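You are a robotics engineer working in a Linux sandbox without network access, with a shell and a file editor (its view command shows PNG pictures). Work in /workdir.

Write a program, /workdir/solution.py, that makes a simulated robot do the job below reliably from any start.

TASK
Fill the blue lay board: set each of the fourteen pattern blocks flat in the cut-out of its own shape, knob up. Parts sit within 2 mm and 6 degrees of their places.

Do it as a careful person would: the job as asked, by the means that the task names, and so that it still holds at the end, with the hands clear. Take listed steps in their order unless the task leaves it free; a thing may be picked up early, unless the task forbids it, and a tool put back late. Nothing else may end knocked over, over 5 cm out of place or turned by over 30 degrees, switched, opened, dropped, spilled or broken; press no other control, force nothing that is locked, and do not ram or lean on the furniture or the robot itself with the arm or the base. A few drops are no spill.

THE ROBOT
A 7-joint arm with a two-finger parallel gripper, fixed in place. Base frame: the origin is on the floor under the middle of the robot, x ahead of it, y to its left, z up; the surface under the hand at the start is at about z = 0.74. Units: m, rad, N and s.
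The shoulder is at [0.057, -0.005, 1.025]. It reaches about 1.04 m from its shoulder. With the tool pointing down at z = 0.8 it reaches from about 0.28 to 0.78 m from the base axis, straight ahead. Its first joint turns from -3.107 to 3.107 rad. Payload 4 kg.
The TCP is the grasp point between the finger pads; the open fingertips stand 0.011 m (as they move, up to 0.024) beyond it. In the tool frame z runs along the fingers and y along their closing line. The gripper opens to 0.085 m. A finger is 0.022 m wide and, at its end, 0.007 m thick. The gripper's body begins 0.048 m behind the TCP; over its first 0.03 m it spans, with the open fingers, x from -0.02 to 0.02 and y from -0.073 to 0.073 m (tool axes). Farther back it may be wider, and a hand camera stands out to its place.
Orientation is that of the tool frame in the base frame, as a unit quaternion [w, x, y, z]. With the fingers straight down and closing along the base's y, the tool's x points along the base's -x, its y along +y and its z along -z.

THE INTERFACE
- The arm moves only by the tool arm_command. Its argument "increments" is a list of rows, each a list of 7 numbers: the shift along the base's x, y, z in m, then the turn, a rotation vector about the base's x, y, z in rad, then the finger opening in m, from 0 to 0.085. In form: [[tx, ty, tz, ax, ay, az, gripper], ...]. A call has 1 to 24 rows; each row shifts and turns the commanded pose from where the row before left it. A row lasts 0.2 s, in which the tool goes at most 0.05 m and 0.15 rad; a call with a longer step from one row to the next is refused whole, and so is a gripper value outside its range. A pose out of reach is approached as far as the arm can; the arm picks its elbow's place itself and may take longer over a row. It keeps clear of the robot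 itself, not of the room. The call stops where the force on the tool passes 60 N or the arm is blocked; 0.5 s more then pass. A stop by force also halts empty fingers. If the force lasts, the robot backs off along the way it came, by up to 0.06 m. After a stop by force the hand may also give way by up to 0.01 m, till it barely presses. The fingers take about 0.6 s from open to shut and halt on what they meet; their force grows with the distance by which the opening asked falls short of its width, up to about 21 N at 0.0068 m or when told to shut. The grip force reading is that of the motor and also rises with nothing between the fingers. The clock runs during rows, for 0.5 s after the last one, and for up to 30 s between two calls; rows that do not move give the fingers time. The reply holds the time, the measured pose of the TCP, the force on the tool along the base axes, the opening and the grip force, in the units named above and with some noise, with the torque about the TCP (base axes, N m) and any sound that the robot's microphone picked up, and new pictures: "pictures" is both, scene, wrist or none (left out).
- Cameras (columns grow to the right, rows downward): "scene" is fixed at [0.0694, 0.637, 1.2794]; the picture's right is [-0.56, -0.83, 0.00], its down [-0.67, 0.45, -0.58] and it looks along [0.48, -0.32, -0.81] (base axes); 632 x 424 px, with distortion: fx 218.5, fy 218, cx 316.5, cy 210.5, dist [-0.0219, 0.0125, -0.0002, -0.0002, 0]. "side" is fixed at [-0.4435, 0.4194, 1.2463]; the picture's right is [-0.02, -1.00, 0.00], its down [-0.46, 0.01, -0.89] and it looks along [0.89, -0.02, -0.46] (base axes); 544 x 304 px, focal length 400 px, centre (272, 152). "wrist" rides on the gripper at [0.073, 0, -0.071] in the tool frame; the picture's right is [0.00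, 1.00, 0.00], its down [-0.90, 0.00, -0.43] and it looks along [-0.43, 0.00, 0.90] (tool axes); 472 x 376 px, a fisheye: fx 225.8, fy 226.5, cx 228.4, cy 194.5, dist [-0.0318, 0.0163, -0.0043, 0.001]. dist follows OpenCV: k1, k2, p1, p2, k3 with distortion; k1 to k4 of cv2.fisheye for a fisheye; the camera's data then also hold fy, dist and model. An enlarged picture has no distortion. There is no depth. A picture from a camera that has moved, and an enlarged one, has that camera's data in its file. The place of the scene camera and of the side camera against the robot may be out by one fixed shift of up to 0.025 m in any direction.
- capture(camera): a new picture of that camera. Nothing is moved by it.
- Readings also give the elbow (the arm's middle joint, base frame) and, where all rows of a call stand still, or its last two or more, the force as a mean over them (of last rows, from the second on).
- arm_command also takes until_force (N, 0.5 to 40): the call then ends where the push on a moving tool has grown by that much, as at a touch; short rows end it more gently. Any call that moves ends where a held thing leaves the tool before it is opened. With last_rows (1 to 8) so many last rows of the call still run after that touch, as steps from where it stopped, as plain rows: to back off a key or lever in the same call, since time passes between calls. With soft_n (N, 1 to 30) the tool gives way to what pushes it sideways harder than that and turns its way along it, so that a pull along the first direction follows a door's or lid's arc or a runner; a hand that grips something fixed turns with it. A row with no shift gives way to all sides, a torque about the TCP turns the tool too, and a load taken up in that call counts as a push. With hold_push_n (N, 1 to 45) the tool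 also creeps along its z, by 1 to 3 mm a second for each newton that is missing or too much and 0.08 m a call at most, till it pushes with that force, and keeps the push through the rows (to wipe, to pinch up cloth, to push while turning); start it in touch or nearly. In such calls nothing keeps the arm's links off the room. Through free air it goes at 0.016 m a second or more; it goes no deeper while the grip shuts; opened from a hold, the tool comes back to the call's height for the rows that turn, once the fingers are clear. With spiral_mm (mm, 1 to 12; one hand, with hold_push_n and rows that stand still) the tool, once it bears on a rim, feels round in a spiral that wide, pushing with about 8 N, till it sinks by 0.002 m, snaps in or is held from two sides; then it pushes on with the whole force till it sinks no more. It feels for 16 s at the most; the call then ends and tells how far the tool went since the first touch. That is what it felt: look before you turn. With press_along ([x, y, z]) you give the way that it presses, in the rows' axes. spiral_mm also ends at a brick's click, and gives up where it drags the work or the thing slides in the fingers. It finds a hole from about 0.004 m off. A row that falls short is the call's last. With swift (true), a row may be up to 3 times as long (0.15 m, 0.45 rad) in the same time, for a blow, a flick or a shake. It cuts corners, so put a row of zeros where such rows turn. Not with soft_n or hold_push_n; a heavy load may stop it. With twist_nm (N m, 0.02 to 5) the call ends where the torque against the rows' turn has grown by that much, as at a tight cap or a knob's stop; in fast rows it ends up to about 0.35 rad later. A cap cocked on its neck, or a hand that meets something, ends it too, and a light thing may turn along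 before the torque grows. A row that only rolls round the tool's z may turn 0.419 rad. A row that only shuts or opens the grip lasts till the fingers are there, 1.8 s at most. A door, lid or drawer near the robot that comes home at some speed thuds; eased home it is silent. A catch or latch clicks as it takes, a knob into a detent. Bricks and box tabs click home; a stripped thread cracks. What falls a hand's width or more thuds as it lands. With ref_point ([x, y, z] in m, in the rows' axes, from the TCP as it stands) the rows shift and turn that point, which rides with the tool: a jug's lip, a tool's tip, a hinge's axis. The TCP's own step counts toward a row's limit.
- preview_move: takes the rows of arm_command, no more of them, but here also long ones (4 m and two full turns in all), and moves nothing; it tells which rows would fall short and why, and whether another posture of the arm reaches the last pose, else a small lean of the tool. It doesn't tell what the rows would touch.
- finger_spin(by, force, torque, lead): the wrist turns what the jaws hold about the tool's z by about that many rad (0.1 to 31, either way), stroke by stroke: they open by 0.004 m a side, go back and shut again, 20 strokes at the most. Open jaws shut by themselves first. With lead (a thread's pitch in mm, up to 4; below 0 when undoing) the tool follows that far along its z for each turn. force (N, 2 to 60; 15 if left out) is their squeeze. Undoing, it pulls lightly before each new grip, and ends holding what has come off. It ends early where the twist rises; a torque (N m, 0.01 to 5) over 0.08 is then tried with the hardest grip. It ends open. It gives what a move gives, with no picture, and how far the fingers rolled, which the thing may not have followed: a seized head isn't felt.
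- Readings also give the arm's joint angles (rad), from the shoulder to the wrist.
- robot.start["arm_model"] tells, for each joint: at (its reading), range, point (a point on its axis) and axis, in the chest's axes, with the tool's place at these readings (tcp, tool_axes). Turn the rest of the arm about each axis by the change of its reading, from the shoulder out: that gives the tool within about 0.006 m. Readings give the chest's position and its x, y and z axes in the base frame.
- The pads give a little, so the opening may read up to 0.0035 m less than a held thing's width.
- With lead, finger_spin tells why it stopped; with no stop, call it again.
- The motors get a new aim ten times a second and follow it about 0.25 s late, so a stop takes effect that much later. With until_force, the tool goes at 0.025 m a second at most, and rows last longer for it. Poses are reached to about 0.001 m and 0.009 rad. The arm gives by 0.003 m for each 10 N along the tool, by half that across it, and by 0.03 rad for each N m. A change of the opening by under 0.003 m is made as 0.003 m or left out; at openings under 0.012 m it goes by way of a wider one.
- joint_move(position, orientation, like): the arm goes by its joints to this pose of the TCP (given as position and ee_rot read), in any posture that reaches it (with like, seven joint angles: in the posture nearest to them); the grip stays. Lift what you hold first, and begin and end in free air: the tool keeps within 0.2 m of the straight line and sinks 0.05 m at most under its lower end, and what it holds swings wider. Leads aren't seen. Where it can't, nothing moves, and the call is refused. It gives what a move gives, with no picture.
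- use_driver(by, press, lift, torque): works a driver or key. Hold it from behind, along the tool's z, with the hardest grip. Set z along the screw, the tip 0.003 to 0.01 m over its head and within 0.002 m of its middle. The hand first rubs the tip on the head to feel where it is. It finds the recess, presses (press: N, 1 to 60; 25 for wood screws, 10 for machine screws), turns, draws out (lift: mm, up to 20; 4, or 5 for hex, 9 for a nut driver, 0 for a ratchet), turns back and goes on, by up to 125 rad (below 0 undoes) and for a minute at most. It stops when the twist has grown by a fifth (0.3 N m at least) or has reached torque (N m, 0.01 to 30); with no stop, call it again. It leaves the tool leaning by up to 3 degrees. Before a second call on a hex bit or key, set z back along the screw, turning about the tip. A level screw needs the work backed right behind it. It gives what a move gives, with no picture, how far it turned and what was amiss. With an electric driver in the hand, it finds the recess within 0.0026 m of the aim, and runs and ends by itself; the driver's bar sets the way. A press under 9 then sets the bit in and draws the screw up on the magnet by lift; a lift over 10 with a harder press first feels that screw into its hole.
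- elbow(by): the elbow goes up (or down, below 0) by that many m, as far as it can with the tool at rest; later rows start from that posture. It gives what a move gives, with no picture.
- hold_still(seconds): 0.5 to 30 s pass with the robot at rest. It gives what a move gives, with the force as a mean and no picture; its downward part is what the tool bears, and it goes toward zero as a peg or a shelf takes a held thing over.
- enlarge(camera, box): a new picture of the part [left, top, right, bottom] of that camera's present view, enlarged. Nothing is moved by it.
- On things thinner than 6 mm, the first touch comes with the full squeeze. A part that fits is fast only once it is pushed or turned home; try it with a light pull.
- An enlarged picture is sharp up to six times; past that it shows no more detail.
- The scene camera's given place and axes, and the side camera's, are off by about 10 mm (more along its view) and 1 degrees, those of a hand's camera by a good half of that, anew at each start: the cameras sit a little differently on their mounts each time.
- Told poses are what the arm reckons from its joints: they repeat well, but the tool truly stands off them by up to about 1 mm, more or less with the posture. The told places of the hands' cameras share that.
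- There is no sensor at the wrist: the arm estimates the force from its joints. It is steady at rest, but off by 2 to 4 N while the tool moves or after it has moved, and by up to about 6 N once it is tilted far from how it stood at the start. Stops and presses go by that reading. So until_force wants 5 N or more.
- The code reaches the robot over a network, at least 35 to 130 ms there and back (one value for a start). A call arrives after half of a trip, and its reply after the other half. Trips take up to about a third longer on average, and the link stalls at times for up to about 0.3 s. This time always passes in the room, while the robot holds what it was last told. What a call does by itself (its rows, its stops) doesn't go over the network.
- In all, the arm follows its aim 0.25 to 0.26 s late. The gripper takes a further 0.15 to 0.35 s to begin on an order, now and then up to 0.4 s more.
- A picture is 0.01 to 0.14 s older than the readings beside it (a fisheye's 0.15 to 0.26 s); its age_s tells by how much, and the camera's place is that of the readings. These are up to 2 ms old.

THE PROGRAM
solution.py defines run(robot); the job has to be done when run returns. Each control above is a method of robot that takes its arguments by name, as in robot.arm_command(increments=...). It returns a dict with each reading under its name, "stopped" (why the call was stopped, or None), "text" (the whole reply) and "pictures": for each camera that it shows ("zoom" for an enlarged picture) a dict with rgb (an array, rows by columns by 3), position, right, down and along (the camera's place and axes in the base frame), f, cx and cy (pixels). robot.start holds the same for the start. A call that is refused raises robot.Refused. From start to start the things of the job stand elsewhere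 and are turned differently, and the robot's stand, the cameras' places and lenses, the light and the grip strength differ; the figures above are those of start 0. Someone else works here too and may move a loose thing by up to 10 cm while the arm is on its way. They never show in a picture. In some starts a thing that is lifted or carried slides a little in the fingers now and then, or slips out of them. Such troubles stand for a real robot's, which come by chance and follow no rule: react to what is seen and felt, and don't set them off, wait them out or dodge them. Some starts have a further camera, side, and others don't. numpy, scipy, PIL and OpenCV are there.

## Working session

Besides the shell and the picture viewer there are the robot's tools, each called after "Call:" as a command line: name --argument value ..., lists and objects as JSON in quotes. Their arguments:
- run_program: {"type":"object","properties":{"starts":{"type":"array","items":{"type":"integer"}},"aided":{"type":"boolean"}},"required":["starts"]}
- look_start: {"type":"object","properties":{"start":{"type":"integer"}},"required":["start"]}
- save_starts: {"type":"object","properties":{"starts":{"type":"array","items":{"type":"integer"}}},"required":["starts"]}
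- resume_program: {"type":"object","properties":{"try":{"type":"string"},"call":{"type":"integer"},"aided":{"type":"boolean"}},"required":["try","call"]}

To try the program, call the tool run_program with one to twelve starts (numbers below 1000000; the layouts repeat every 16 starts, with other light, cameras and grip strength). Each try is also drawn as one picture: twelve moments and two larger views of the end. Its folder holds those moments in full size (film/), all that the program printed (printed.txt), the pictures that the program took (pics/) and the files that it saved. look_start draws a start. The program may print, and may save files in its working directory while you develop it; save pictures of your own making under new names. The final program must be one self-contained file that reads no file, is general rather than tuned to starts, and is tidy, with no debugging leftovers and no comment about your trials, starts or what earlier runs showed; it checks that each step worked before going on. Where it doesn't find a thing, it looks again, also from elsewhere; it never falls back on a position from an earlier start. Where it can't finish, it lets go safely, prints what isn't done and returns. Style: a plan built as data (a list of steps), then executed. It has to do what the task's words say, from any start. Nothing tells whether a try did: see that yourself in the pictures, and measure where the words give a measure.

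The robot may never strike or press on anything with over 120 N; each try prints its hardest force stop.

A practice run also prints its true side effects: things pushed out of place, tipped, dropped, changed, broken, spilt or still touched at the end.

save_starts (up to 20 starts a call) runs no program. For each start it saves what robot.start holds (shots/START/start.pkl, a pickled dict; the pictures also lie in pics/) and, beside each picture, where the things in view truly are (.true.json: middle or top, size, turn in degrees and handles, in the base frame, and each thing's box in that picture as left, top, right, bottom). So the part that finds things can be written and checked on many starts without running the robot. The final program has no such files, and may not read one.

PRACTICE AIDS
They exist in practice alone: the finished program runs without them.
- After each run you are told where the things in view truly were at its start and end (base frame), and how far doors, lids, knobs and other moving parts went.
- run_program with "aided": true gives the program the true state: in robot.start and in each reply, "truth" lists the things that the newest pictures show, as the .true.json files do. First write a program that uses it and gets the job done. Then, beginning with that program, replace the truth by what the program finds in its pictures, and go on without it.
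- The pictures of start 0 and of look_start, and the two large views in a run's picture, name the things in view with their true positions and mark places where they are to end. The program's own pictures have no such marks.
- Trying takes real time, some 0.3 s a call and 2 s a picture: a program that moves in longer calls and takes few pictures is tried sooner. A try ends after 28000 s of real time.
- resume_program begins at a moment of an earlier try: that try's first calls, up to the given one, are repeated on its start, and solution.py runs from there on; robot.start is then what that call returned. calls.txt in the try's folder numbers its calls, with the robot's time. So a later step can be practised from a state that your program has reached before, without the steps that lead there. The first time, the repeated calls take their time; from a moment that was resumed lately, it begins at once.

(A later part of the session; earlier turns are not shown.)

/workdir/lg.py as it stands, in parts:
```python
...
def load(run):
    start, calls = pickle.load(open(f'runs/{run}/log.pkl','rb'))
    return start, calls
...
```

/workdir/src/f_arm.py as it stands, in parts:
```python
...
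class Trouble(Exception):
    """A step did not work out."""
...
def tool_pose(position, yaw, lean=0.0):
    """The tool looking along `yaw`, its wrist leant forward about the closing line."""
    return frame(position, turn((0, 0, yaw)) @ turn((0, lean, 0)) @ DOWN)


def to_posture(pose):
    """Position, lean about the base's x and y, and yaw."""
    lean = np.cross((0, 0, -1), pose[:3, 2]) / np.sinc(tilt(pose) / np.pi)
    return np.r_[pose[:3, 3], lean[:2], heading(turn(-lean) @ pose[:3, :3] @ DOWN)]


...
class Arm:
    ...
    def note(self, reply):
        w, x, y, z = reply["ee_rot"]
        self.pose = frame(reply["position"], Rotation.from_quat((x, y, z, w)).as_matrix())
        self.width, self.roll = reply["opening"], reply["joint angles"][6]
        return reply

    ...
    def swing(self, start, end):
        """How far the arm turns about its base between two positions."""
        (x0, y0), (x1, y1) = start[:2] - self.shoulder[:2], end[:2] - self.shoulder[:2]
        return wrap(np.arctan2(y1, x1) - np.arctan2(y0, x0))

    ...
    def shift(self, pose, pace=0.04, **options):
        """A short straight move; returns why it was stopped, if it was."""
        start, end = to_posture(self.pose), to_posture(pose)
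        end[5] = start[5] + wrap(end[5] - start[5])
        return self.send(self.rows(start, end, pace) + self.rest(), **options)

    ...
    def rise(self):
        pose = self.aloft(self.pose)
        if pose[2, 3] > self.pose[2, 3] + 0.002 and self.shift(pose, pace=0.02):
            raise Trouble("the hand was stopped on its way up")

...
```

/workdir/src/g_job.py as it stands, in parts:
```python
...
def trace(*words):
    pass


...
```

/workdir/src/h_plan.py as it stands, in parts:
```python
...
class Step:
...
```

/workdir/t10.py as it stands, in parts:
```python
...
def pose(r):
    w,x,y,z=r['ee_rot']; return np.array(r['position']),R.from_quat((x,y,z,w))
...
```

```bash
cd /workdir && python3 - <<'E'
import pickle, numpy as np, glob, os
np.set_printoptions(precision=2,suppress=True,linewidth=200)
for f in sorted(glob.glob('runs/00[6-9]_start*/log.pkl'))+sorted(glob.glob('runs/01[0-3]_start*/log.pkl')):
    st,calls=pickle.load(open(f,'rb'))
    q=np.array([r['joint angles'] for n,kw,r in calls if n=='arm_command' and not isinstance(r,str)])
    e=np.array([r['elbow'] for n,kw,r in calls if n=='arm_command' and not isinstance(r,str)])
    pv=[r if isinstance(r,str) else r['text'] for n,kw,r in calls if n=='preview_move']
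    short=[t for t in pv if 'would fall short' in t]
    print(f.split('/')[1], 'start',np.array(st['joint angles']),'min',q.min(0),'max',q.max(0),'elbow z',e[:,2].min().round(2), 'short',len(short),'/',len(pv))
E
```

```text
006_start1 start [-0.82  0.69 -1.61  1.48  0.69  1.67  2.42] min [-0.95  0.41 -1.35  0.52 -0.19  0.49 -2.22] max [0.7  1.28 0.2  2.21 1.04 1.5  2.4 ] elbow z 1.15 short 0 / 90
007_start11 start [-0.84  0.45  0.04  1.41 -0.02  1.29 -2.26] min [-1.44  0.24 -1.62  0.47  0.    0.33 -2.66] max [0.52 1.25 0.   2.51 1.5  1.69 2.34] elbow z 1.16 short 0 / 139
007_start7 start [-0.03  0.28 -0.59  1.54  0.16  1.37  2.57] min [-0.64  0.48 -0.41  0.48 -1.31 -0.04 -2.05] max [1.24 1.3  1.66 2.05 0.29 1.82 2.58] elbow z 1.13 short 0 / 861
007_start9 start [ 1.24  0.3  -0.01  1.4   0.    1.44  1.9 ] min [ 0.2   0.44 -0.36  0.45 -0.99  0.44 -2.12] max [1.87 1.35 1.12 1.86 0.3  1.74 2.5 ] elbow z 1.11 short 0 / 160
008_start0 start [-0.53  0.44 -1.12  1.57  0.4   1.39  2.51] min [-0.51  0.33 -1.21  0.56 -0.13  0.33 -2.16] max [1.58 1.29 0.16 2.26 1.22 1.56 2.46] elbow z 1.14 short 0 / 136
008_start2 start [ 0.27  0.48 -0.43  1.28  0.2   1.42  2.45] min [-1.05  0.25 -0.67  0.54 -1.18  0.4  -2.04] max [1.02 1.2  0.82 2.14 0.64 1.59 2.61] elbow z 1.18 short 0 / 166
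008_start3 start [-0.36  0.41 -1.09  1.5   0.36  1.46  2.4 ] min [-1.44  0.16 -1.52  0.47 -0.17  0.65 -2.2 ] max [0.7  1.31 0.18 2.21 1.53 1.56 2.52] elbow z 1.14 short 0 / 125
008_start4 start [ 1.52  0.43 -0.01  1.41  0.01  1.31  1.61] min [ 0.04  0.35 -0.18  0.47 -1.19  0.38 -2.03] max [1.7  1.29 1.13 2.2  0.19 1.69 2.6 ] elbow z 1.14 short 0 / 179
008_start5 start [-0.29  0.48  0.49  1.36 -0.22  1.36 -2.36] min [-0.91  0.39 -0.95  0.45 -0.55  0.37 -2.63] max [0.59 1.27 0.47 2.18 0.89 1.63 1.96] elbow z 1.15 short 0 / 239
008_start6 start [ 1.67  0.34 -0.01  1.55  0.    1.25  1.46] min [ 0.3   0.29 -0.22  0.45 -1.26  0.36 -2.1 ] max [1.77 1.26 1.17 2.24 0.34 1.67 2.62] elbow z 1.15 short 0 / 127
009_start10 start [-0.39  0.41 -1.11  1.49  0.37  1.46  2.42] min [-1.61  0.2  -1.33  0.53 -0.06  0.38 -2.36] max [0.84 1.29 0.07 2.31 1.46 1.57 2.48] elbow z 1.15 short 0 / 146
009_start12 start [ 0.14  0.54 -0.58  1.41  0.3   1.28  2.4 ] min [-0.5   0.32 -0.89  0.47 -0.42  0.36 -2.05] max [1.59 1.2  0.43 2.23 1.   1.52 2.51] elbow z 1.18 short 0 / 154
009_start13 start [ 0.96  0.3  -0.02  1.58  0.01  1.25  2.16] min [-0.32  0.27 -0.74  0.52 -0.8   0.29 -2.33] max [1.98 1.21 0.87 2.34 0.7  1.58 2.55] elbow z 1.17 short 0 / 126
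009_start14 start [ 0.21  0.55  0.71  1.42 -0.36  1.3  -2.61] min [-0.38  0.43 -1.16  0.44 -0.29  0.49 -2.71] max [1.46 1.29 0.44 1.93 1.29 1.59 2.15] elbow z 1.14 short 0 / 157
009_start15 start [ 1.06  0.29 -0.09  1.4   0.03  1.45  1.99] min [-0.26  0.32 -0.54  0.44 -0.97  0.58 -2.19] max [1.79 1.21 1.08 2.03 0.52 1.58 2.09] elbow z 1.17 short 0 / 149
009_start5 start [-0.29  0.48  0.49  1.36 -0.22  1.36 -2.36] min [-1.31  0.39 -1.29  0.46 -0.22  0.48 -2.62] max [0.73 1.36 0.35 2.18 1.15 1.72 1.93] elbow z 1.12 short 0 / 162
009_start8 start [-0.59  0.52 -1.09  1.37  0.45  1.52  2.68] min [-0.61  0.33 -1.32  0.51 -0.09  0.41 -2.09] max [1.51 1.31 0.09 2.29 1.2  1.55 2.48] elbow z 1.14 short 0 / 140
010_start0 start [-0.53  0.44 -1.12  1.57  0.4   1.39  2.51] min [-0.79  0.34 -1.62  0.55 -0.17 -0.67 -2.26] max [1.59 1.41 0.21 2.46 2.11 1.78 2.46] elbow z 1.1 short 0 / 411
010_start13 start [ 0.96  0.3  -0.02  1.58  0.01  1.25  2.16] min [ 0.12  0.3  -0.36  0.52 -1.31  0.28 -2.44] max [1.91 1.27 1.35 2.33 0.34 1.71 2.55] elbow z 1.14 short 0 / 474
011_start3 start [-0.36  0.41 -1.09  1.5   0.36  1.46  2.4 ] min [-1.3   0.16 -1.03  0.48 -1.01  0.36 -3.03] max [1.83 1.5  1.37 2.4  0.96 1.52 2.59] elbow z 1.05 short 0 / 186
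012_start3 start [-0.36  0.41 -1.09  1.5   0.36  1.46  2.4 ] min [-2.09  0.16 -1.82  0.49 -0.19 -1.76 -3.01] max [1.55 1.71 1.77 2.43 2.81 2.05 2.88] elbow z 0.97 short 4 / 460
013_start10 start [-0.39  0.41 -1.11  1.49  0.37  1.46  2.42] min [-1.55  0.2  -1.84  0.58 -0.03 -1.92 -2.87] max [1.65 1.8  1.85 2.53 2.92 2.05 2.48] elbow z 0.93 short 0 / 325
```

```bash
cd /workdir && cat > /tmp/fk.py <<'E'
import pickle, numpy as np
from scipy.spatial.transform import Rotation as R
from scipy.optimize import least_squares
np.set_printoptions(precision=2,suppress=True,linewidth=200)
st=pickle.load(open('shots/2004/start.pkl','rb')); am=st['arm_model']; ch=np.array(st['chest position'])
def fk(q):
    T=np.eye(4); pts=[]
    for p,a,d in zip(am['point'],am['axis'],np.array(q)-am['at']):
        M=np.eye(4); M[:3,:3]=R.from_rotvec(np.array(a)*d).as_matrix(); M[:3,3]=p-M[:3,:3]@p
        T=T@M; pts.append(T[:3,:3]@p+T[:3,3]+ch)
    return T[:3,:3]@am['tcp']+T[:3,3]+ch, T[:3,:3]@np.array(am['tool_axes']).T, pts
def ik(pos,rot,like):
    f=lambda q:np.r_[(fk(q)[0]-pos)*100,R.from_matrix(fk(q)[1]@rot.T).as_rotvec()*30,(q-like)*0.1]
    return least_squares(f,like).x
D=np.diag([-1.,1,-1])
for rad,z in((0.40,1.06),(0.36,1.05),(0.33,1.05)):
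    pos=np.array([0.057+rad,-0.02,z])
    q0=ik(pos,D,np.array(am['at'])); q1=ik(pos,R.from_rotvec([0,0,2-np.pi]).as_matrix()@D,np.array([0,0.2,0,1.7,0,1.2,2.]))
    print(rad,q0,q1)
    for t in np.linspace(0,1,6):
        p,r,pts=fk(q0+(q1-q0)*t); print('  ',p,r[:,2],'elbow',pts[3])
E
python3 /tmp/fk.py; grep -n "def note" -A6 src/*.py; grep -n "def rise" -B2 -A10 src/*.py; grep -n "Step(job.find_board)" -B3 -A3 src/*.py; grep -n "remedy" -B3 -A3 src/*.py
```

```text
0.4 [ 2.16 -0.77  1.39  1.59  0.76  1.68  2.41] [-0.04  0.22  0.02  1.57 -0.    1.36  2.06]
   [ 0.46 -0.02  1.06] [-0.  0. -1.] elbow [ 0.23 -0.23  1.33]
   [ 0.42 -0.05  1.15] [ 0.2   0.02 -0.98] elbow [ 0.1  -0.22  1.38]
   [ 0.39 -0.04  1.2 ] [ 0.29 -0.06 -0.95] elbow [ 0.02 -0.15  1.42]
   [ 0.4  -0.01  1.19] [ 0.27 -0.14 -0.95] elbow [ 0.02 -0.06  1.44]
   [ 0.43 -0.    1.14] [ 0.14 -0.14 -0.98] elbow [ 0.07 -0.    1.45]
   [ 0.46 -0.02  1.06] [ 0. -0. -1.] elbow [ 0.15 -0.01  1.44]
0.36 [ 2.05 -0.75  1.3   1.73  0.72  1.63  2.35] [-0.04  0.13  0.02  1.71 -0.    1.31  2.06]
   [ 0.42 -0.02  1.05] [-0. -0. -1.] elbow [ 0.2  -0.25  1.34]
   [ 0.39 -0.04  1.12] [ 0.16  0.01 -0.99] elbow [ 0.08 -0.22  1.38]
   [ 0.37 -0.03  1.16] [ 0.24 -0.05 -0.97] elbow [ 0.01 -0.15  1.41]
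   [ 0.37 -0.02  1.15] [ 0.22 -0.12 -0.97] elbow [ 0.   -0.07  1.44]
   [ 0.39 -0.01  1.11] [ 0.12 -0.11 -0.99] elbow [ 0.04 -0.01  1.45]
   [ 0.42 -0.02  1.05] [ 0. -0. -1.] elbow [ 0.11 -0.01  1.44]
0.33 [ 1.97 -0.75  1.21  1.81  0.69  1.63  2.31] [-0.04  0.06  0.03  1.79 -0.    1.3   2.07]
   [ 0.39 -0.02  1.05] [-0. -0. -1.] elbow [ 0.18 -0.25  1.34]
   [ 0.36 -0.04  1.11] [ 0.14  0.01 -0.99] elbow [ 0.07 -0.23  1.38]
   [ 0.34 -0.03  1.14] [ 0.2  -0.05 -0.98] elbow [ 0.   -0.16  1.41]
   [ 0.34 -0.02  1.13] [ 0.18 -0.1  -0.98] elbow [-0.01 -0.08  1.43]
   [ 0.36 -0.01  1.1 ] [ 0.1  -0.1  -0.99] elbow [ 0.02 -0.02  1.44]
   [ 0.39 -0.02  1.05] [-0. -0. -1.] elbow [ 0.08 -0.01  1.44]
src/f_arm.py:64:    def note(self, reply):
src/f_arm.py-65-        w, x, y, z = reply["ee_rot"]
src/f_arm.py-66-        self.pose = frame(reply["position"], Rotation.from_quat((x, y, z, w)).as_matrix())
src/f_arm.py-67-        self.width, self.roll = reply["opening"], reply["joint angles"][6]
src/f_arm.py-68-        return reply
src/f_arm.py-69-
src/f_arm.py-70-    def wall_excess(self, pose):
--
src/g_job.py:388:    def note_hold(self, pose):
src/g_job.py-389-        self.hold = np.linalg.inv(self.arm.pose) @ pose
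src/g_job.py-390-        self.arm.load = carry(self.hold, at_height(self.block.cutout.edge[::8], -THICKNESS))
src/g_job.py-391-
src/g_job.py-392-    def pose_for(self, goal):
src/g_job.py-393-        """The tool pose that brings the held block to a goal."""
src/g_job.py-394-        return goal @ np.linalg.inv(self.hold)
src/f_arm.py-188-            raise Trouble(f"the arm did not arrive ({stopped})")
src/f_arm.py-189-
src/f_arm.py:190:    def rise(self):
src/f_arm.py-191-        pose = self.aloft(self.pose)
src/f_arm.py-192-        if pose[2, 3] > self.pose[2, 3] + 0.002 and self.shift(pose, pace=0.02):
src/f_arm.py-193-            raise Trouble("the hand was stopped on its way up")
src/f_arm.py-194-
src/f_arm.py-195-    def grip(self, opening):
src/f_arm.py-196-        self.opening = opening
src/f_arm.py-197-        self.send(self.rest(4))
src/f_arm.py-198-
src/f_arm.py-199-    def camera(self, pose):
src/f_arm.py-200-        return pose @ self.bracket @ self.mount
src/h_plan.py-16-    """The steps that are left, as far as they can be told from what is known now."""
src/h_plan.py-17-    may_search = job.searches < MAX_SEARCHES
src/h_plan.py-18-    if not job.cutouts:
src/h_plan.py:19:        return [Step(job.find_board), Step(job.read_board), Step(job.survey)] if may_search else []
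src/h_plan.py-20-    if job.toppled is not None:
src/h_plan.py-21-        return [Step(job.set_upright)]
src/h_plan.py-22-    if job.wanted and job.spots:
src/h_plan.py-54-        if not plan:
src/h_plan.py-55-            break
src/h_plan.py-56-        if not execute(robot, plan):
src/h_plan.py:57:            for remedy in (job.put_aside, job.put_down, job.start_over):
src/h_plan.py:58:                execute(robot, [Step(remedy)])
src/h_plan.py-59-    execute(robot, [Step(job.park)])
src/h_plan.py-60-    if not job.cutouts:
src/h_plan.py-61-        print("Not done: the board could not be read, and no block was moved.")
```

```bash
cd /workdir && python3 - <<'E'
import re
def sub(f,a,b):
    s=open(f).read(); assert s.count(a)==1,(f,a,s.count(a)); open(f,'w').write(s.replace(a,b))
sub('src/f_arm.py','''        self.width, self.roll = reply["opening"], reply["joint angles"][6]
        return reply
''','''        self.width, self.joints = reply["opening"], reply["joint angles"]
        return reply

    @property
    def roll(self):
        return self.joints[6]

    @property
    def twisted(self):
        """Whether shoulder, elbow or wrist stands flipped, so that the joints soon meet their stops."""
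        return self.joints[1] < 0 or abs(self.joints[2]) > 2.0 or self.joints[5] < 0
''')
sub('src/f_arm.py','''    def grip(self, opening):
''','''    def untwist(self):
        """Draw a twisted arm in, well off bench and wall, and give it its plain posture there."""
        if not self.twisted:
            return
        bearing = self.swing(self.shoulder + (1, 0, 0), self.pose[:3, 3])
        home = self.shoulder + (0.38 * np.cos(bearing), 0.38 * np.sin(bearing), 0.03)
        self.rise()
        self.shift(tool_pose(home, to_posture(self.pose)[5]))
        if self.pose[2, 3] < home[2] - 0.1:
            raise Trouble("there is no room to change the arm's posture")
        roll = float(np.clip(self.roll, -2.0, 2.0))
        x, y, z, w = Rotation.from_matrix(tool_pose(home, bearing + roll - np.pi)[:3, :3]).as_quat().tolist()
        self.note(self.robot.joint_move(position=home.tolist(), orientation=[w, x, y, z],
                                        like=[float(bearing), 0.2, 0.0, 1.65, 0.0, 1.3, roll]))
        trace("untwist", self.joints)
        if self.twisted:
            raise Trouble("the arm did not take its plain posture")

    def grip(self, opening):
''')
sub('src/h_plan.py','''    if not job.cutouts:
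        return [Step(job.find_board), Step(job.read_board), Step(job.survey)] if may_search else []
''','''    if not job.cutouts:
        opening = [Step(job.find_board), Step(job.arm.untwist), Step(job.read_board), Step(job.survey)]
        return opening if may_search else []
''')
sub('src/h_plan.py','(job.put_aside, job.put_down, job.start_over)','(job.put_aside, job.put_down, job.start_over, job.arm.untwist)')
E
grep -n "seat = self.nearby @ cutout.seat" -A4 src/g_job.py | head -20; ./build.sh dbg.py
```

```text
475:        seat = self.nearby @ cutout.seat
476-        rel = np.linalg.inv(seat) @ block.pose
477-        trace("  held", round(block.score, 2), rel[:3, 3] * 1e3, np.degrees(Rotation.from_matrix(rel[:3, :3]).as_rotvec()), "misfit %.2f" % (cutout.misfit(block.pose, seat) * 1e3), "knob", carry(self.hold, cutout.knob) * 1e3, "tilt %.1f" % np.degrees(tilt(self.hold)))
478-        return block.pose, seat
479-
--
511:        seat = self.nearby @ cutout.seat
512-        trace("judge", self.cutouts.index(cutout), round(block.score, 2), "misfit %.2f proud %.2f" % (cutout.misfit(block.pose, seat) * 1e3, cutout.proud(block.pose, seat) * 1e3))
513-        if block.score > 0.7 and cutout.misfit(block.pose, seat) < 0.002 and cutout.proud(block.pose, seat) < 0.002:
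514-            rest = np.linalg.inv(self.nearby) @ fit_block(view, cutout, seat, FLUSH, (0.0015, 0.0005)).pose
515-            cutout.rest = flat(rest[:2, 3], SEATED_Z, heading(rest))
```

Call:
run_program --starts '[2004,2003,1025]' --aided true

```text
start 2004: the program ran to its end; ended at 685 s after 614 calls; force stops 0; side effects: none; picture: runs/020_start2004/film.png
truly, at the start (base frame, m): skirt block middle [0.716, 0.247, 0.753], turned 99.0 degrees; skirt block middle [0.182, 0.497, 0.753], turned 42.0 degrees; bodice block middle [0.595, 0.183, 0.753], turned 6.0 degrees; bodice block middle [0.193, 0.664, 0.753], turned 95.0 degrees; bodice block middle [0.158, 0.784, 0.753], turned 84.0 degrees; bodice block middle [0.586, 0.057, 0.753], turned -143.0 degrees; sleeve block middle [0.028, 0.565, 0.753], turned 54.0 degrees; sleeve block middle [0.692, 0.079, 0.753], turned 99.0 degrees; yoke block middle [0.079, 0.474, 0.753], turned 104.0 degrees; collar block middle [0.34, 0.218, 0.753], turned 51.0 degrees; facing block middle [0.294, 0.566, 0.753], turned -16.0 degrees; pocket block middle [0.807, 0.093, 0.753], turned 5.0 degrees; cuff block middle [0.652, -0.045, 0.753], turned -76.0 degrees; cuff block middle [0.075, 0.652, 0.753], turned 127.0 degrees
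truly, at the end (base frame, m): skirt block middle [0.327, 0.429, 0.767], turned -45.0 degrees; skirt block middle [0.373, 0.381, 0.767], turned 135.0 degrees; bodice block middle [0.397, 0.51, 0.767], turned -45.0 degrees; bodice block middle [0.44, 0.468, 0.767], turned -45.0 degrees; bodice block middle [0.482, 0.426, 0.767], turned -45.0 degrees; bodice block middle [0.522, 0.385, 0.767], turned -45.0 degrees; sleeve block middle [0.449, 0.352, 0.767], turned -45.0 degrees; sleeve block middle [0.556, 0.32, 0.767], turned -45.0 degrees; yoke block middle [0.59, 0.354, 0.767], turned -45.0 degrees; collar block middle [0.416, 0.317, 0.767], turned -45.0 degrees; facing block middle [0.494, 0.303, 0.767], turned -45.0 degrees; pocket block middle [0.53, 0.27, 0.767], turned -44.0 degrees; cuff block middle [0.383, 0.301, 0.767], turned -45.0 degrees; cuff block middle [0.472, 0.262, 0.767], turned -45.0 degrees; lay board middle [0.441, 0.373, 0.749], turned -45.0 degrees
pick: a block was moved
bring_over: a block slipped out of the fingers
pick: a block slipped out of the fingers
bring_over: a block slipped out of the fingers
identify: no block where one was expected
All 14 blocks lie in their cut-outs.

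start 2003: the program ran to its end; ended at 627 s after 559 calls; force stops 0; side effects: none; picture: runs/020_start2003/film.png
truly, at the start (base frame, m): skirt block middle [0.621, -0.288, 0.753], turned 131.0 degrees; skirt block middle [0.347, 0.218, 0.753], turned 70.0 degrees; bodice block middle [0.5, -0.57, 0.753], turned 21.0 degrees; bodice block middle [0.611, 0.353, 0.753], turned -114.0 degrees; bodice block middle [0.661, -0.054, 0.753], turned -57.0 degrees; bodice block middle [0.46, -0.312, 0.753], turned 104.0 degrees; sleeve block middle [0.445, 0.326, 0.753], turned -158.0 degrees; sleeve block middle [0.424, -0.437, 0.753], turned 87.0 degrees; yoke block middle [0.452, 0.218, 0.753], turned -92.0 degrees; collar block middle [0.629, -0.415, 0.753], turned 148.0 degrees; facing block middle [0.555, 0.249, 0.753], turned -159.0 degrees; pocket block middle [0.537, -0.399, 0.753], turned 32.0 degrees; cuff block middle [0.311, -0.264, 0.753], turned -132.0 degrees; cuff block middle [0.326, 0.403, 0.753], turned -48.0 degrees; lay board middle [0.475, -0.048, 0.749], turned -90.0 degrees
truly, at the end (base frame, m): skirt block middle [0.435, 0.071, 0.767], turned -90.0 degrees; skirt block middle [0.433, 0.006, 0.767], turned 90.0 degrees; bodice block middle [0.541, 0.08, 0.767], turned -90.0 degrees; bodice block middle [0.542, 0.02, 0.767], turned -90.0 degrees; bodice block middle [0.542, -0.039, 0.767], turned -90.0 degrees; bodice block middle [0.542, -0.096, 0.767], turned -90.0 degrees; sleeve block middle [0.467, -0.069, 0.767], turned -90.0 degrees; sleeve block middle [0.52, -0.167, 0.767], turned -90.0 degrees; yoke block middle [0.568, -0.167, 0.767], turned -90.0 degrees; collar block middle [0.419, -0.069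, 0.767], turned -90.0 degrees; facing block middle [0.464, -0.135, 0.767], turned -89.0 degrees; pocket block middle [0.466, -0.184, 0.767], turned -90.0 degrees; cuff block middle [0.42, -0.148, 0.767], turned -90.0 degrees; cuff block middle [0.383, -0.057, 0.767], turned -90.0 degrees; lay board middle [0.475, -0.048, 0.749], turned -90.0 degrees
pick: a block slipped out of the fingers
pick: the fingers did not close on a knob
identify: no block where one was expected
All 14 blocks lie in their cut-outs.

start 1025: the program ran to its end; ended at 510 s after 465 calls; force stops 0; side effects: none; picture: runs/020_start1025/film.png
truly, at the start (base frame, m): skirt block middle [0.585, -0.469, 0.753], turned -101.0 degrees; skirt block middle [0.644, 0.461, 0.753], turned -147.0 degrees; bodice block middle [0.356, -0.323, 0.753], turned 151.0 degrees; bodice block middle [0.499, 0.375, 0.753], turned -110.0 degrees; bodice block middle [0.531, 0.27, 0.753], turned -117.0 degrees; bodice block middle [0.406, -0.212, 0.753], turned 98.0 degrees; sleeve block middle [0.397, 0.268, 0.753], turned -177.0 degrees; sleeve block middle [0.66, -0.357, 0.753], turned -146.0 degrees; yoke block middle [0.454, 0.495, 0.753], turned 8.0 degrees; collar block middle [0.56, -0.29, 0.753], turned -53.0 degrees; facing block middle [0.371, 0.419, 0.753], turned 105.0 degrees; pocket block middle [0.447, -0.385, 0.753], turned 3.0 degrees; cuff block middle [0.63, -0.253, 0.753], turned -113.0 degrees; cuff block middle [0.305, 0.228, 0.753], turned -115.0 degrees; lay board middle [0.525, 0.002, 0.749], turned -90.0 degrees
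truly, at the end (base frame, m): skirt block middle [0.485, 0.121, 0.767], turned -90.0 degrees; skirt block middle [0.483, 0.056, 0.767], turned 90.0 degrees; bodice block middle [0.591, 0.13, 0.767], turned -90.0 degrees; bodice block middle [0.592, 0.07, 0.767], turned -90.0 degrees; bodice block middle [0.592, 0.011, 0.767], turned -90.0 degrees; bodice block middle [0.592, -0.047, 0.767], turned -90.0 degrees; sleeve block middle [0.516, -0.018, 0.767], turned -90.0 degrees; sleeve block middle [0.57, -0.117, 0.767], turned -90.0 degrees; yoke block middle [0.618, -0.117, 0.767], turned -90.0 degrees; collar block middle [0.468, -0.02, 0.767], turned -89.0 degrees; facing block middle [0.515, -0.085, 0.767], turned -90.0 degrees; pocket block middle [0.516, -0.134, 0.767], turned -90.0 degrees; cuff block middle [0.434, -0.008, 0.767], turned -90.0 degrees; cuff block middle [0.469, -0.098, 0.767], turned -90.0 degrees; lay board middle [0.525, 0.002, 0.749], turned -90.0 degrees
pick: a block was moved
identify: no block where one was expected
All 14 blocks lie in their cut-outs.
```

```bash
cd /workdir && for s in 2004 2003 1025; do echo "== $s"; grep -n "untwist" runs/020_start$s/out.txt; grep -B4 -A7 "TROUBLE" runs/020_start$s/out.txt | cut -c1-200 | head -90; done
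```

```text
== 2004
1:  2 untwist [-0.007, 0.185, 0.04, 1.625, -0.007, 1.328, 2.0]
 37 bench [0.4413, 0.3728] -0.7853981633974486 [0.4405, 0.3855] -0.7853981633974486
 57 spots 14 [[0.594, 0.179], [0.197, 0.668], [0.697, 0.081], [0.295, 0.566], [0.079, 0.651], [0.718, 0.248], [0.654, -0.039], [0.187, 0.495], [0.583, 0.061], [0.034, 0.565], [0.344, 0.221], [0.084, 0
 61 identify [0.5938, 0.1791] 4 1.0 [0.5934, 0.1782, 0.7462] 0.0
 65 pre-grasp 0.0 [0. 0. 0.]
 65 TROUBLE pick Trouble('a block was moved')
 69 follow [-0.  0.] 0.0014999806880950928
 89 spots 15 [[0.198, 0.667], [0.295, 0.566], [0.698, 0.081], [0.081, 0.65], [0.536, 0.154], [0.719, 0.248], [0.187, 0.495], [0.584, 0.061], [0.655, -0.039], [0.036, 0.565], [0.346, 0.223], [0.085, 0.
 93 identify [0.1978, 0.6671] 6 1.0 [0.1982, 0.6678, 0.7461] 0.0
 98 pre-grasp 1.0 [-0.06 -0.61  0.14]
101 grip 0.0127
104 STOPPED stopped in row 7: the held thing left the tool; the commanded pose is now the measured one
104 TROUBLE bring_over Trouble('a block slipped out of the fingers')
109 follow [-0. -0.] 0.0015000104904174805
129 spots 15 [[0.243, 0.633], [0.296, 0.566], [0.698, 0.081], [0.079, 0.651], [0.536, 0.155], [0.719, 0.248], [0.187, 0.495], [0.584, 0.061], [0.655, -0.039], [0.034, 0.565], [0.346, 0.222], [0.084, 0
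133 identify [0.243, 0.633] 6 1.0 [0.2446, 0.6321, 0.7462] 0.0
137 pre-grasp 1.0 [-0.04 -0.68  0.4 ]
140 grip 0.0127
144   board 406 406 [-0.25  0.06  0.67] [1.97 1.63 0.38]
144   held 0.98 [-0.06  2.56 38.37] [ 0.21  1.3  -0.74] misfit 3.09 knob [-1.42 -1.39 26.65] tilt 1.3
--
285 identify [0.1874, 0.4951] 1 1.0 [0.1851, 0.4937, 0.7464] 0.1
289 pre-grasp 1.0 [-0.49 -0.2   0.34]
292 grip 0.0127
293 STOPPED stopped in row 5: the held thing left the tool; the commanded pose is now the measured one
293 TROUBLE pick Trouble('a block slipped out of the fingers')
298 follow [-0.  0.] 0.0014999806880950928
318 spots 8 [[0.19, 0.486], [0.584, 0.062], [0.655, -0.038], [0.034, 0.565], [0.346, 0.222], [0.084, 0.478], [0.806, 0.096], [0.16, 0.78]]
322 identify [0.1897, 0.4864] 1 1.0 [0.1877, 0.4856, 0.7466] 0.1
326 pre-grasp 1.0 [-0.77 -0.32  0.22]
329 grip 0.0127
333   board 590 604 [ 0.16 -0.31  0.8 ] [ 0.26  1.2  -1.97]
333   held 1.0 [-1.13 -0.12 37.84] [-0.28  0.17  0.08] misfit 1.20 knob [-0.86  0.01 25.99] tilt 0.2
--
368 identify [0.6547, -0.0385] 2 0.93 [0.6515, -0.0409, 0.7458] 0.0
372 pre-grasp 0.99 [-0.13 -1.57  0.28]
375 grip 0.0127
378 STOPPED stopped in row 4: the held thing left the tool; the commanded pose is now the measured one
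378 TROUBLE bring_over Trouble('a block slipped out of the fingers')
383 follow [-0.  0.] 0.0014999806880950928
403 spots 7 [[0.62, -0.001], [0.033, 0.566], [0.344, 0.224], [0.084, 0.476], [0.578, 0.052], [0.159, 0.781], [0.803, 0.097]]
407 identify [0.6197, -0.0012] 2 1.0 [0.6181, -0.0048, 0.7463] 0.0
411 pre-grasp 0.99 [-0.36 -0.82 -0.03]
414 grip 0.0127
418   board 353 353 [0.31 0.05 0.82] [-1.04 -1.14 -0.29]
418   held 0.98 [-0.44  0.2  36.61] [-0.03  0.17 -0.29] misfit 0.57 knob [ 0.14 -0.05 26.08] tilt 0.1
--
498   board 231 231 [-1.29  0.22  1.15] [ 5.11 -1.77 -0.76]
498 judge 13 0.99 misfit 0.57 proud -0.68
502 identify [0.5776, 0.0522] 11 0.0 [0.5377, 0.0308, 0.8109] 36.1
502 toppled? 0.0 [ 0.51 -0.01] 0.0
502 TROUBLE identify Trouble('no block where one was expected')
506 identify [0.1589, 0.7805] 8 1.0 [0.1599, 0.7828, 0.746] 0.0
507 fetch 14.991668008151972 [0.166, 0.7801, 0.7745] [0.1715, 0.6031, 0.7745]
510 pre-grasp 1.0 [-0.04 -1.33  0.31]
513 grip 0.0127
523 identify [0.1651, 0.6061] 8 1.0 [0.1648, 0.6071, 0.746] 0.0
527 pre-grasp 1.0 [ 0.42 -0.88  0.51]
530 grip 0.0127
== 2003
1:  2 untwist [-0.129, 0.187, -0.002, 1.621, 0.002, 1.332, 1.991]
129 identify [0.4513, 0.2164] 11 1.0 [0.4507, 0.2175, 0.7466] 0.0
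133 pre-grasp 1.0 [-0.71  0.46  0.44]
136 grip 0.0129
137 STOPPED stopped in row 5: the held thing left the tool; the commanded pose is now the measured one
137 TROUBLE pick Trouble('a block slipped out of the fingers')
142 follow [0. 0.] 0.0
162 spots 12 [[0.445, 0.182], [0.553, 0.251], [0.534, -0.394], [0.603, 0.352], [0.355, 0.215], [0.317, -0.264], [0.329, 0.403], [0.45, 0.218], [0.501, -0.574], [0.622, -0.286], [0.628, -0.417], [0.655
166 identify [0.4449, 0.1821] 11 1.0 [0.4435, 0.182, 0.7468] 0.0
170 pre-grasp 1.0 [-0.37  0.12  0.14]
173 grip 0.0129
177   board 257 260 [-0.54  1.46  1.01] [-0.06 -0.4   1.3 ]
177   held 1.0 [-0.28 -1.61 36.78] [-0.07 -0.41  0.2 ] misfit 1.70 knob [-0.06  0.25 26.47] tilt 0.3
--
184 judge 11 1.0 misfit 0.60 proud -0.28
188 identify [0.5535, 0.2507] 9 0.96 [0.5571, 0.25, 0.7461] 0.0
193 pre-grasp 1.0 [-0.88  0.22  0.1 ]
196 grip 0.0
196 TROUBLE pick Trouble('the fingers did not close on a knob')
202 follow [0. 0.] 0.0
222 spots 11 [[0.512, 0.288], [0.603, 0.352], [0.534, -0.393], [0.354, 0.215], [0.317, -0.263], [0.33, 0.402], [0.556, 0.25], [0.5, -0.574], [0.622, -0.285], [0.628, -0.416], [0.655, -0.054]]
226 identify [0.5122, 0.288] 9 1.0 [0.5137, 0.2883, 0.7461] 0.0
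230 pre-grasp 0.99 [0.   0.17 0.19]
233 grip 0.0129
237   board 439 447 [0.23 1.01 1.02] [ 0.32 -1.79 -1.07]
237   held 0.99 [-0.49 -1.38 38.07] [0.11 0.29 0.4 ] misfit 1.64 knob [-0.32  1.02 26.88] tilt 0.2
--
365   board 254 255 [-0.3   0.18  1.08] [-1.29  2.23  1.27]
365 judge 5 1.0 misfit 0.33 proud -0.50
369 identify [0.5562, 0.2502] 6 0.0 [0.5886, 0.2202, 0.8136] 36.1
369 toppled? 0.0 [0.49 0.19] 0.0
369 TROUBLE identify Trouble('no block where one was expected')
373 identify [0.5003, -0.5743] 0 1.0 [0.5009, -0.5757, 0.7464] 0.0
374 fetch 10.010391982761899 [0.5037, -0.5795, 0.7744] [0.4192, -0.5019, 0.774]
377 pre-grasp 0.99 [-0.13  0.07  0.38]
380 grip 0.0129
390 identify [0.4169, -0.4975] 0 1.0 [0.4176, -0.4981, 0.7465] 0.0
394 pre-grasp 1.0 [-0.42  0.42  0.1 ]
397 grip 0.0129
== 1025
1:  2 untwist [-0.08, 0.19, 0.035, 1.62, -0.007, 1.337, 2.002]
 37 bench [0.5245, 0.003] -1.5707963267948968 [0.532, 0.003] -1.5707963267948968
 57 spots 14 [[0.494, 0.375], [0.559, -0.289], [0.58, -0.467], [0.53, 0.271], [0.45, -0.384], [0.63, -0.25], [0.411, -0.21], [0.454, 0.491], [0.375, 0.419], [0.4, 0.27], [0.657, -0.351], [0.365, -0.31
 61 identify [0.4944, 0.3754] 2 1.0 [0.493, 0.3754, 0.7466] 0.0
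 65 pre-grasp 0.03 [-1.89  0.08 -0.19]
 65 TROUBLE pick Trouble('a block was moved')
 69 follow [0. 0.] 0.0
 89 spots 15 [[0.557, 0.369], [0.559, -0.289], [0.58, -0.467], [0.53, 0.271], [0.449, -0.384], [0.41, -0.209], [0.629, -0.25], [0.454, 0.491], [0.4, 0.27], [0.375, 0.419], [0.363, -0.318], [0.655, -0.
 93 identify [0.5574, 0.3692] 2 1.0 [0.5575, 0.3696, 0.7464] 0.0
 97 pre-grasp 0.99 [-0.59  0.65  0.13]
100 grip 0.0128
104   board 412 412 [-0.44  0.37  0.74] [0.15 1.13 0.33]
104   held 0.97 [ 1.24  0.2  37.78] [ 0.13 -0.1  -0.76] misfit 1.67 knob [-0.1  -0.26 26.41] tilt 0.3
--
391   board 253 280 [0.46 0.68 0.8 ] [-1.38 -0.7   0.66]
391 judge 10 0.98 misfit 0.87 proud -0.19
395 identify [0.493, 0.3754] 3 0.0 [0.5117, 0.338, 0.8172] 36.1
395 toppled? 0.0 [0.43 0.31] 0.0
395 TROUBLE identify Trouble('no block where one was expected')
399 identify [0.6401, 0.4625] 3 1.0 [0.6408, 0.4668, 0.7464] 0.1
400 fetch 9.942881131104837 [0.6261, 0.4844, 0.7744] [0.5407, 0.3811, 0.774]
403 pre-grasp 1.0 [-0.42 -0.72  0.06]
406 grip 0.0128
417 identify [0.5554, 0.3626] 3 1.0 [0.5551, 0.3643, 0.7461] 0.1
421 pre-grasp 1.0 [-0.02 -0.49  0.63]
424 grip 0.0128
```

View /workdir/runs/020_start2004/film.png

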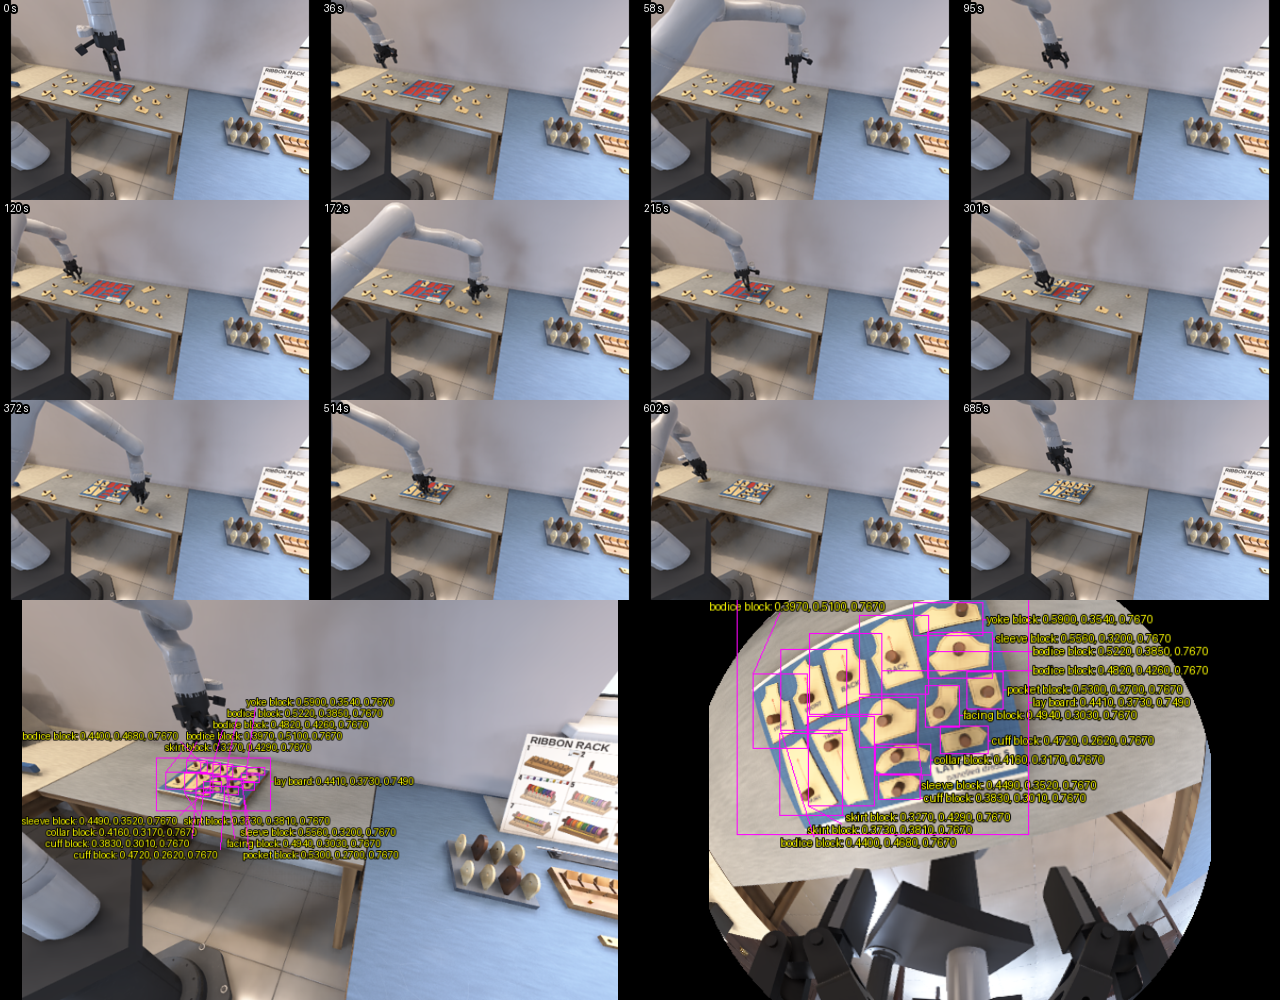

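Call:
save_starts --starts '[3000,3001,3002,3003,3004,3005,3006,3007,3008,3009,3010,3011,3012,3013,3014,3015,3016,3017,3018,3019]'

```text
shots/3000: start.pkl, pics/000_scene.true.json, pics/000_wrist.true.json, pics/000_side.true.json
shots/3001: start.pkl, pics/000_scene.true.json, pics/000_wrist.true.json, pics/000_side.true.json
shots/3002: start.pkl, pics/000_scene.true.json, pics/000_wrist.true.json, pics/000_side.true.json
shots/3003: start.pkl, pics/000_scene.true.json, pics/000_wrist.true.json, pics/000_side.true.json
shots/3004: start.pkl, pics/000_scene.true.json, pics/000_wrist.true.json, pics/000_side.true.json
shots/3005: start.pkl, pics/000_scene.true.json, pics/000_wrist.true.json, pics/000_side.true.json
shots/3006: start.pkl, pics/000_scene.true.json, pics/000_wrist.true.json, pics/000_side.true.json
shots/3007: start.pkl, pics/000_scene.true.json, pics/000_wrist.true.json, pics/000_side.true.json
shots/3008: start.pkl, pics/000_scene.true.json, pics/000_wrist.true.json, pics/000_side.true.json
shots/3009: start.pkl, pics/000_scene.true.json, pics/000_wrist.true.json, pics/000_side.true.json
shots/3010: start.pkl, pics/000_scene.true.json, pics/000_wrist.true.json, pics/000_side.true.json
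shots/3011: start.pkl, pics/000_scene.true.json, pics/000_wrist.true.json, pics/000_side.true.json
shots/3012: start.pkl, pics/000_scene.true.json, pics/000_wrist.true.json, pics/000_side.true.json
shots/3013: start.pkl, pics/000_scene.true.json, pics/000_wrist.true.json, pics/000_side.true.json
shots/3014: start.pkl, pics/000_scene.true.json, pics/000_wrist.true.json, pics/000_side.true.json
shots/3015: start.pkl, pics/000_scene.true.json, pics/000_wrist.true.json, pics/000_side.true.json
shots/3016: start.pkl, pics/000_scene.true.json, pics/000_wrist.true.json, pics/000_side.true.json
shots/3017: start.pkl, pics/000_scene.true.json, pics/000_wrist.true.json, pics/000_side.true.json
shots/3018: start.pkl, pics/000_scene.true.json, pics/000_wrist.true.json, pics/000_side.true.json
shots/3019: start.pkl, pics/000_scene.true.json, pics/000_wrist.true.json, pics/000_side.true.json
```

Call:
save_starts --starts '[3020,3021,3022,3023,3024,3025,3026,3027,3028,3029,3030,3031,3032,3033,3034,3035,3036,3037,3038,3039]'

```text
shots/3020: start.pkl, pics/000_scene.true.json, pics/000_wrist.true.json, pics/000_side.true.json
shots/3021: start.pkl, pics/000_scene.true.json, pics/000_wrist.true.json, pics/000_side.true.json
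shots/3022: start.pkl, pics/000_scene.true.json, pics/000_wrist.true.json, pics/000_side.true.json
shots/3023: start.pkl, pics/000_scene.true.json, pics/000_wrist.true.json, pics/000_side.true.json
shots/3024: start.pkl, pics/000_scene.true.json, pics/000_wrist.true.json, pics/000_side.true.json
shots/3025: start.pkl, pics/000_scene.true.json, pics/000_wrist.true.json, pics/000_side.true.json
shots/3026: start.pkl, pics/000_scene.true.json, pics/000_wrist.true.json, pics/000_side.true.json
shots/3027: start.pkl, pics/000_scene.true.json, pics/000_wrist.true.json, pics/000_side.true.json
shots/3028: start.pkl, pics/000_scene.true.json, pics/000_wrist.true.json, pics/000_side.true.json
shots/3029: start.pkl, pics/000_scene.true.json, pics/000_wrist.true.json, pics/000_side.true.json
shots/3030: start.pkl, pics/000_scene.true.json, pics/000_wrist.true.json, pics/000_side.true.json
shots/3031: start.pkl, pics/000_scene.true.json, pics/000_wrist.true.json, pics/000_side.true.json
shots/3032: start.pkl, pics/000_scene.true.json, pics/000_wrist.true.json, pics/000_side.true.json
shots/3033: start.pkl, pics/000_scene.true.json, pics/000_wrist.true.json, pics/000_side.true.json
shots/3034: start.pkl, pics/000_scene.true.json, pics/000_wrist.true.json, pics/000_side.true.json
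shots/3035: start.pkl, pics/000_scene.true.json, pics/000_wrist.true.json, pics/000_side.true.json
shots/3036: start.pkl, pics/000_scene.true.json, pics/000_wrist.true.json, pics/000_side.true.json
shots/3037: start.pkl, pics/000_scene.true.json, pics/000_wrist.true.json, pics/000_side.true.json
shots/3038: start.pkl, pics/000_scene.true.json, pics/000_wrist.true.json, pics/000_side.true.json
shots/3039: start.pkl, pics/000_scene.true.json, pics/000_wrist.true.json, pics/000_side.true.json
```

Call:
save_starts --starts '[3040,3041,3042,3043,3044,3045,3046,3047,3048,3049,3050,3051,3052,3053,3054,3055,3056,3057,3058,3059]'

```text
shots/3040: start.pkl, pics/000_scene.true.json, pics/000_wrist.true.json, pics/000_side.true.json
shots/3041: start.pkl, pics/000_scene.true.json, pics/000_wrist.true.json, pics/000_side.true.json
shots/3042: start.pkl, pics/000_scene.true.json, pics/000_wrist.true.json, pics/000_side.true.json
shots/3043: start.pkl, pics/000_scene.true.json, pics/000_wrist.true.json, pics/000_side.true.json
shots/3044: start.pkl, pics/000_scene.true.json, pics/000_wrist.true.json, pics/000_side.true.json
shots/3045: start.pkl, pics/000_scene.true.json, pics/000_wrist.true.json, pics/000_side.true.json
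shots/3046: start.pkl, pics/000_scene.true.json, pics/000_wrist.true.json, pics/000_side.true.json
shots/3047: start.pkl, pics/000_scene.true.json, pics/000_wrist.true.json, pics/000_side.true.json
shots/3048: start.pkl, pics/000_scene.true.json, pics/000_wrist.true.json, pics/000_side.true.json
shots/3049: start.pkl, pics/000_scene.true.json, pics/000_wrist.true.json, pics/000_side.true.json
shots/3050: start.pkl, pics/000_scene.true.json, pics/000_wrist.true.json, pics/000_side.true.json
shots/3051: start.pkl, pics/000_scene.true.json, pics/000_wrist.true.json, pics/000_side.true.json
shots/3052: start.pkl, pics/000_scene.true.json, pics/000_wrist.true.json, pics/000_side.true.json
shots/3053: start.pkl, pics/000_scene.true.json, pics/000_wrist.true.json, pics/000_side.true.json
shots/3054: start.pkl, pics/000_scene.true.json, pics/000_wrist.true.json, pics/000_side.true.json
shots/3055: start.pkl, pics/000_scene.true.json, pics/000_wrist.true.json, pics/000_side.true.json
shots/3056: start.pkl, pics/000_scene.true.json, pics/000_wrist.true.json, pics/000_side.true.json
shots/3057: start.pkl, pics/000_scene.true.json, pics/000_wrist.true.json, pics/000_side.true.json
shots/3058: start.pkl, pics/000_scene.true.json, pics/000_wrist.true.json, pics/000_side.true.json
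shots/3059: start.pkl, pics/000_scene.true.json, pics/000_wrist.true.json, pics/000_side.true.json
```

Call:
save_starts --starts '[3060,3061,3062,3063,3064,3065,3066,3067,3068,3069,3070,3071,3072,3073,3074,3075,3076,3077,3078,3079]'

```text
shots/3060: start.pkl, pics/000_scene.true.json, pics/000_wrist.true.json, pics/000_side.true.json
shots/3061: start.pkl, pics/000_scene.true.json, pics/000_wrist.true.json, pics/000_side.true.json
shots/3062: start.pkl, pics/000_scene.true.json, pics/000_wrist.true.json, pics/000_side.true.json
shots/3063: start.pkl, pics/000_scene.true.json, pics/000_wrist.true.json, pics/000_side.true.json
shots/3064: start.pkl, pics/000_scene.true.json, pics/000_wrist.true.json, pics/000_side.true.json
shots/3065: start.pkl, pics/000_scene.true.json, pics/000_wrist.true.json, pics/000_side.true.json
shots/3066: start.pkl, pics/000_scene.true.json, pics/000_wrist.true.json, pics/000_side.true.json
shots/3067: start.pkl, pics/000_scene.true.json, pics/000_wrist.true.json, pics/000_side.true.json
shots/3068: start.pkl, pics/000_scene.true.json, pics/000_wrist.true.json, pics/000_side.true.json
shots/3069: start.pkl, pics/000_scene.true.json, pics/000_wrist.true.json, pics/000_side.true.json
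shots/3070: start.pkl, pics/000_scene.true.json, pics/000_wrist.true.json, pics/000_side.true.json
shots/3071: start.pkl, pics/000_scene.true.json, pics/000_wrist.true.json, pics/000_side.true.json
shots/3072: start.pkl, pics/000_scene.true.json, pics/000_wrist.true.json, pics/000_side.true.json
shots/3073: start.pkl, pics/000_scene.true.json, pics/000_wrist.true.json, pics/000_side.true.json
shots/3074: start.pkl, pics/000_scene.true.json, pics/000_wrist.true.json, pics/000_side.true.json
shots/3075: start.pkl, pics/000_scene.true.json, pics/000_wrist.true.json, pics/000_side.true.json
shots/3076: start.pkl, pics/000_scene.true.json, pics/000_wrist.true.json, pics/000_side.true.json
shots/3077: start.pkl, pics/000_scene.true.json, pics/000_wrist.true.json, pics/000_side.true.json
shots/3078: start.pkl, pics/000_scene.true.json, pics/000_wrist.true.json, pics/000_side.true.json
shots/3079: start.pkl, pics/000_scene.true.json, pics/000_wrist.true.json, pics/000_side.true.json
```

Call:
save_starts --starts '[3080,3081,3082,3083,3084,3085,3086,3087,3088,3089,3090,3091,3092,3093,3094,3095,3096,3097,3098,3099]'

```text
shots/3080: start.pkl, pics/000_scene.true.json, pics/000_wrist.true.json, pics/000_side.true.json
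shots/3081: start.pkl, pics/000_scene.true.json, pics/000_wrist.true.json, pics/000_side.true.json
shots/3082: start.pkl, pics/000_scene.true.json, pics/000_wrist.true.json, pics/000_side.true.json
shots/3083: start.pkl, pics/000_scene.true.json, pics/000_wrist.true.json, pics/000_side.true.json
shots/3084: start.pkl, pics/000_scene.true.json, pics/000_wrist.true.json, pics/000_side.true.json
shots/3085: start.pkl, pics/000_scene.true.json, pics/000_wrist.true.json, pics/000_side.true.json
shots/3086: start.pkl, pics/000_scene.true.json, pics/000_wrist.true.json, pics/000_side.true.json
shots/3087: start.pkl, pics/000_scene.true.json, pics/000_wrist.true.json, pics/000_side.true.json
shots/3088: start.pkl, pics/000_scene.true.json, pics/000_wrist.true.json, pics/000_side.true.json
shots/3089: start.pkl, pics/000_scene.true.json, pics/000_wrist.true.json, pics/000_side.true.json
shots/3090: start.pkl, pics/000_scene.true.json, pics/000_wrist.true.json, pics/000_side.true.json
shots/3091: start.pkl, pics/000_scene.true.json, pics/000_wrist.true.json, pics/000_side.true.json
shots/3092: start.pkl, pics/000_scene.true.json, pics/000_wrist.true.json, pics/000_side.true.json
shots/3093: start.pkl, pics/000_scene.true.json, pics/000_wrist.true.json, pics/000_side.true.json
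shots/3094: start.pkl, pics/000_scene.true.json, pics/000_wrist.true.json, pics/000_side.true.json
shots/3095: start.pkl, pics/000_scene.true.json, pics/000_wrist.true.json, pics/000_side.true.json
shots/3096: start.pkl, pics/000_scene.true.json, pics/000_wrist.true.json, pics/000_side.true.json
shots/3097: start.pkl, pics/000_scene.true.json, pics/000_wrist.true.json, pics/000_side.true.json
shots/3098: start.pkl, pics/000_scene.true.json, pics/000_wrist.true.json, pics/000_side.true.json
shots/3099: start.pkl, pics/000_scene.true.json, pics/000_wrist.true.json, pics/000_side.true.json
```

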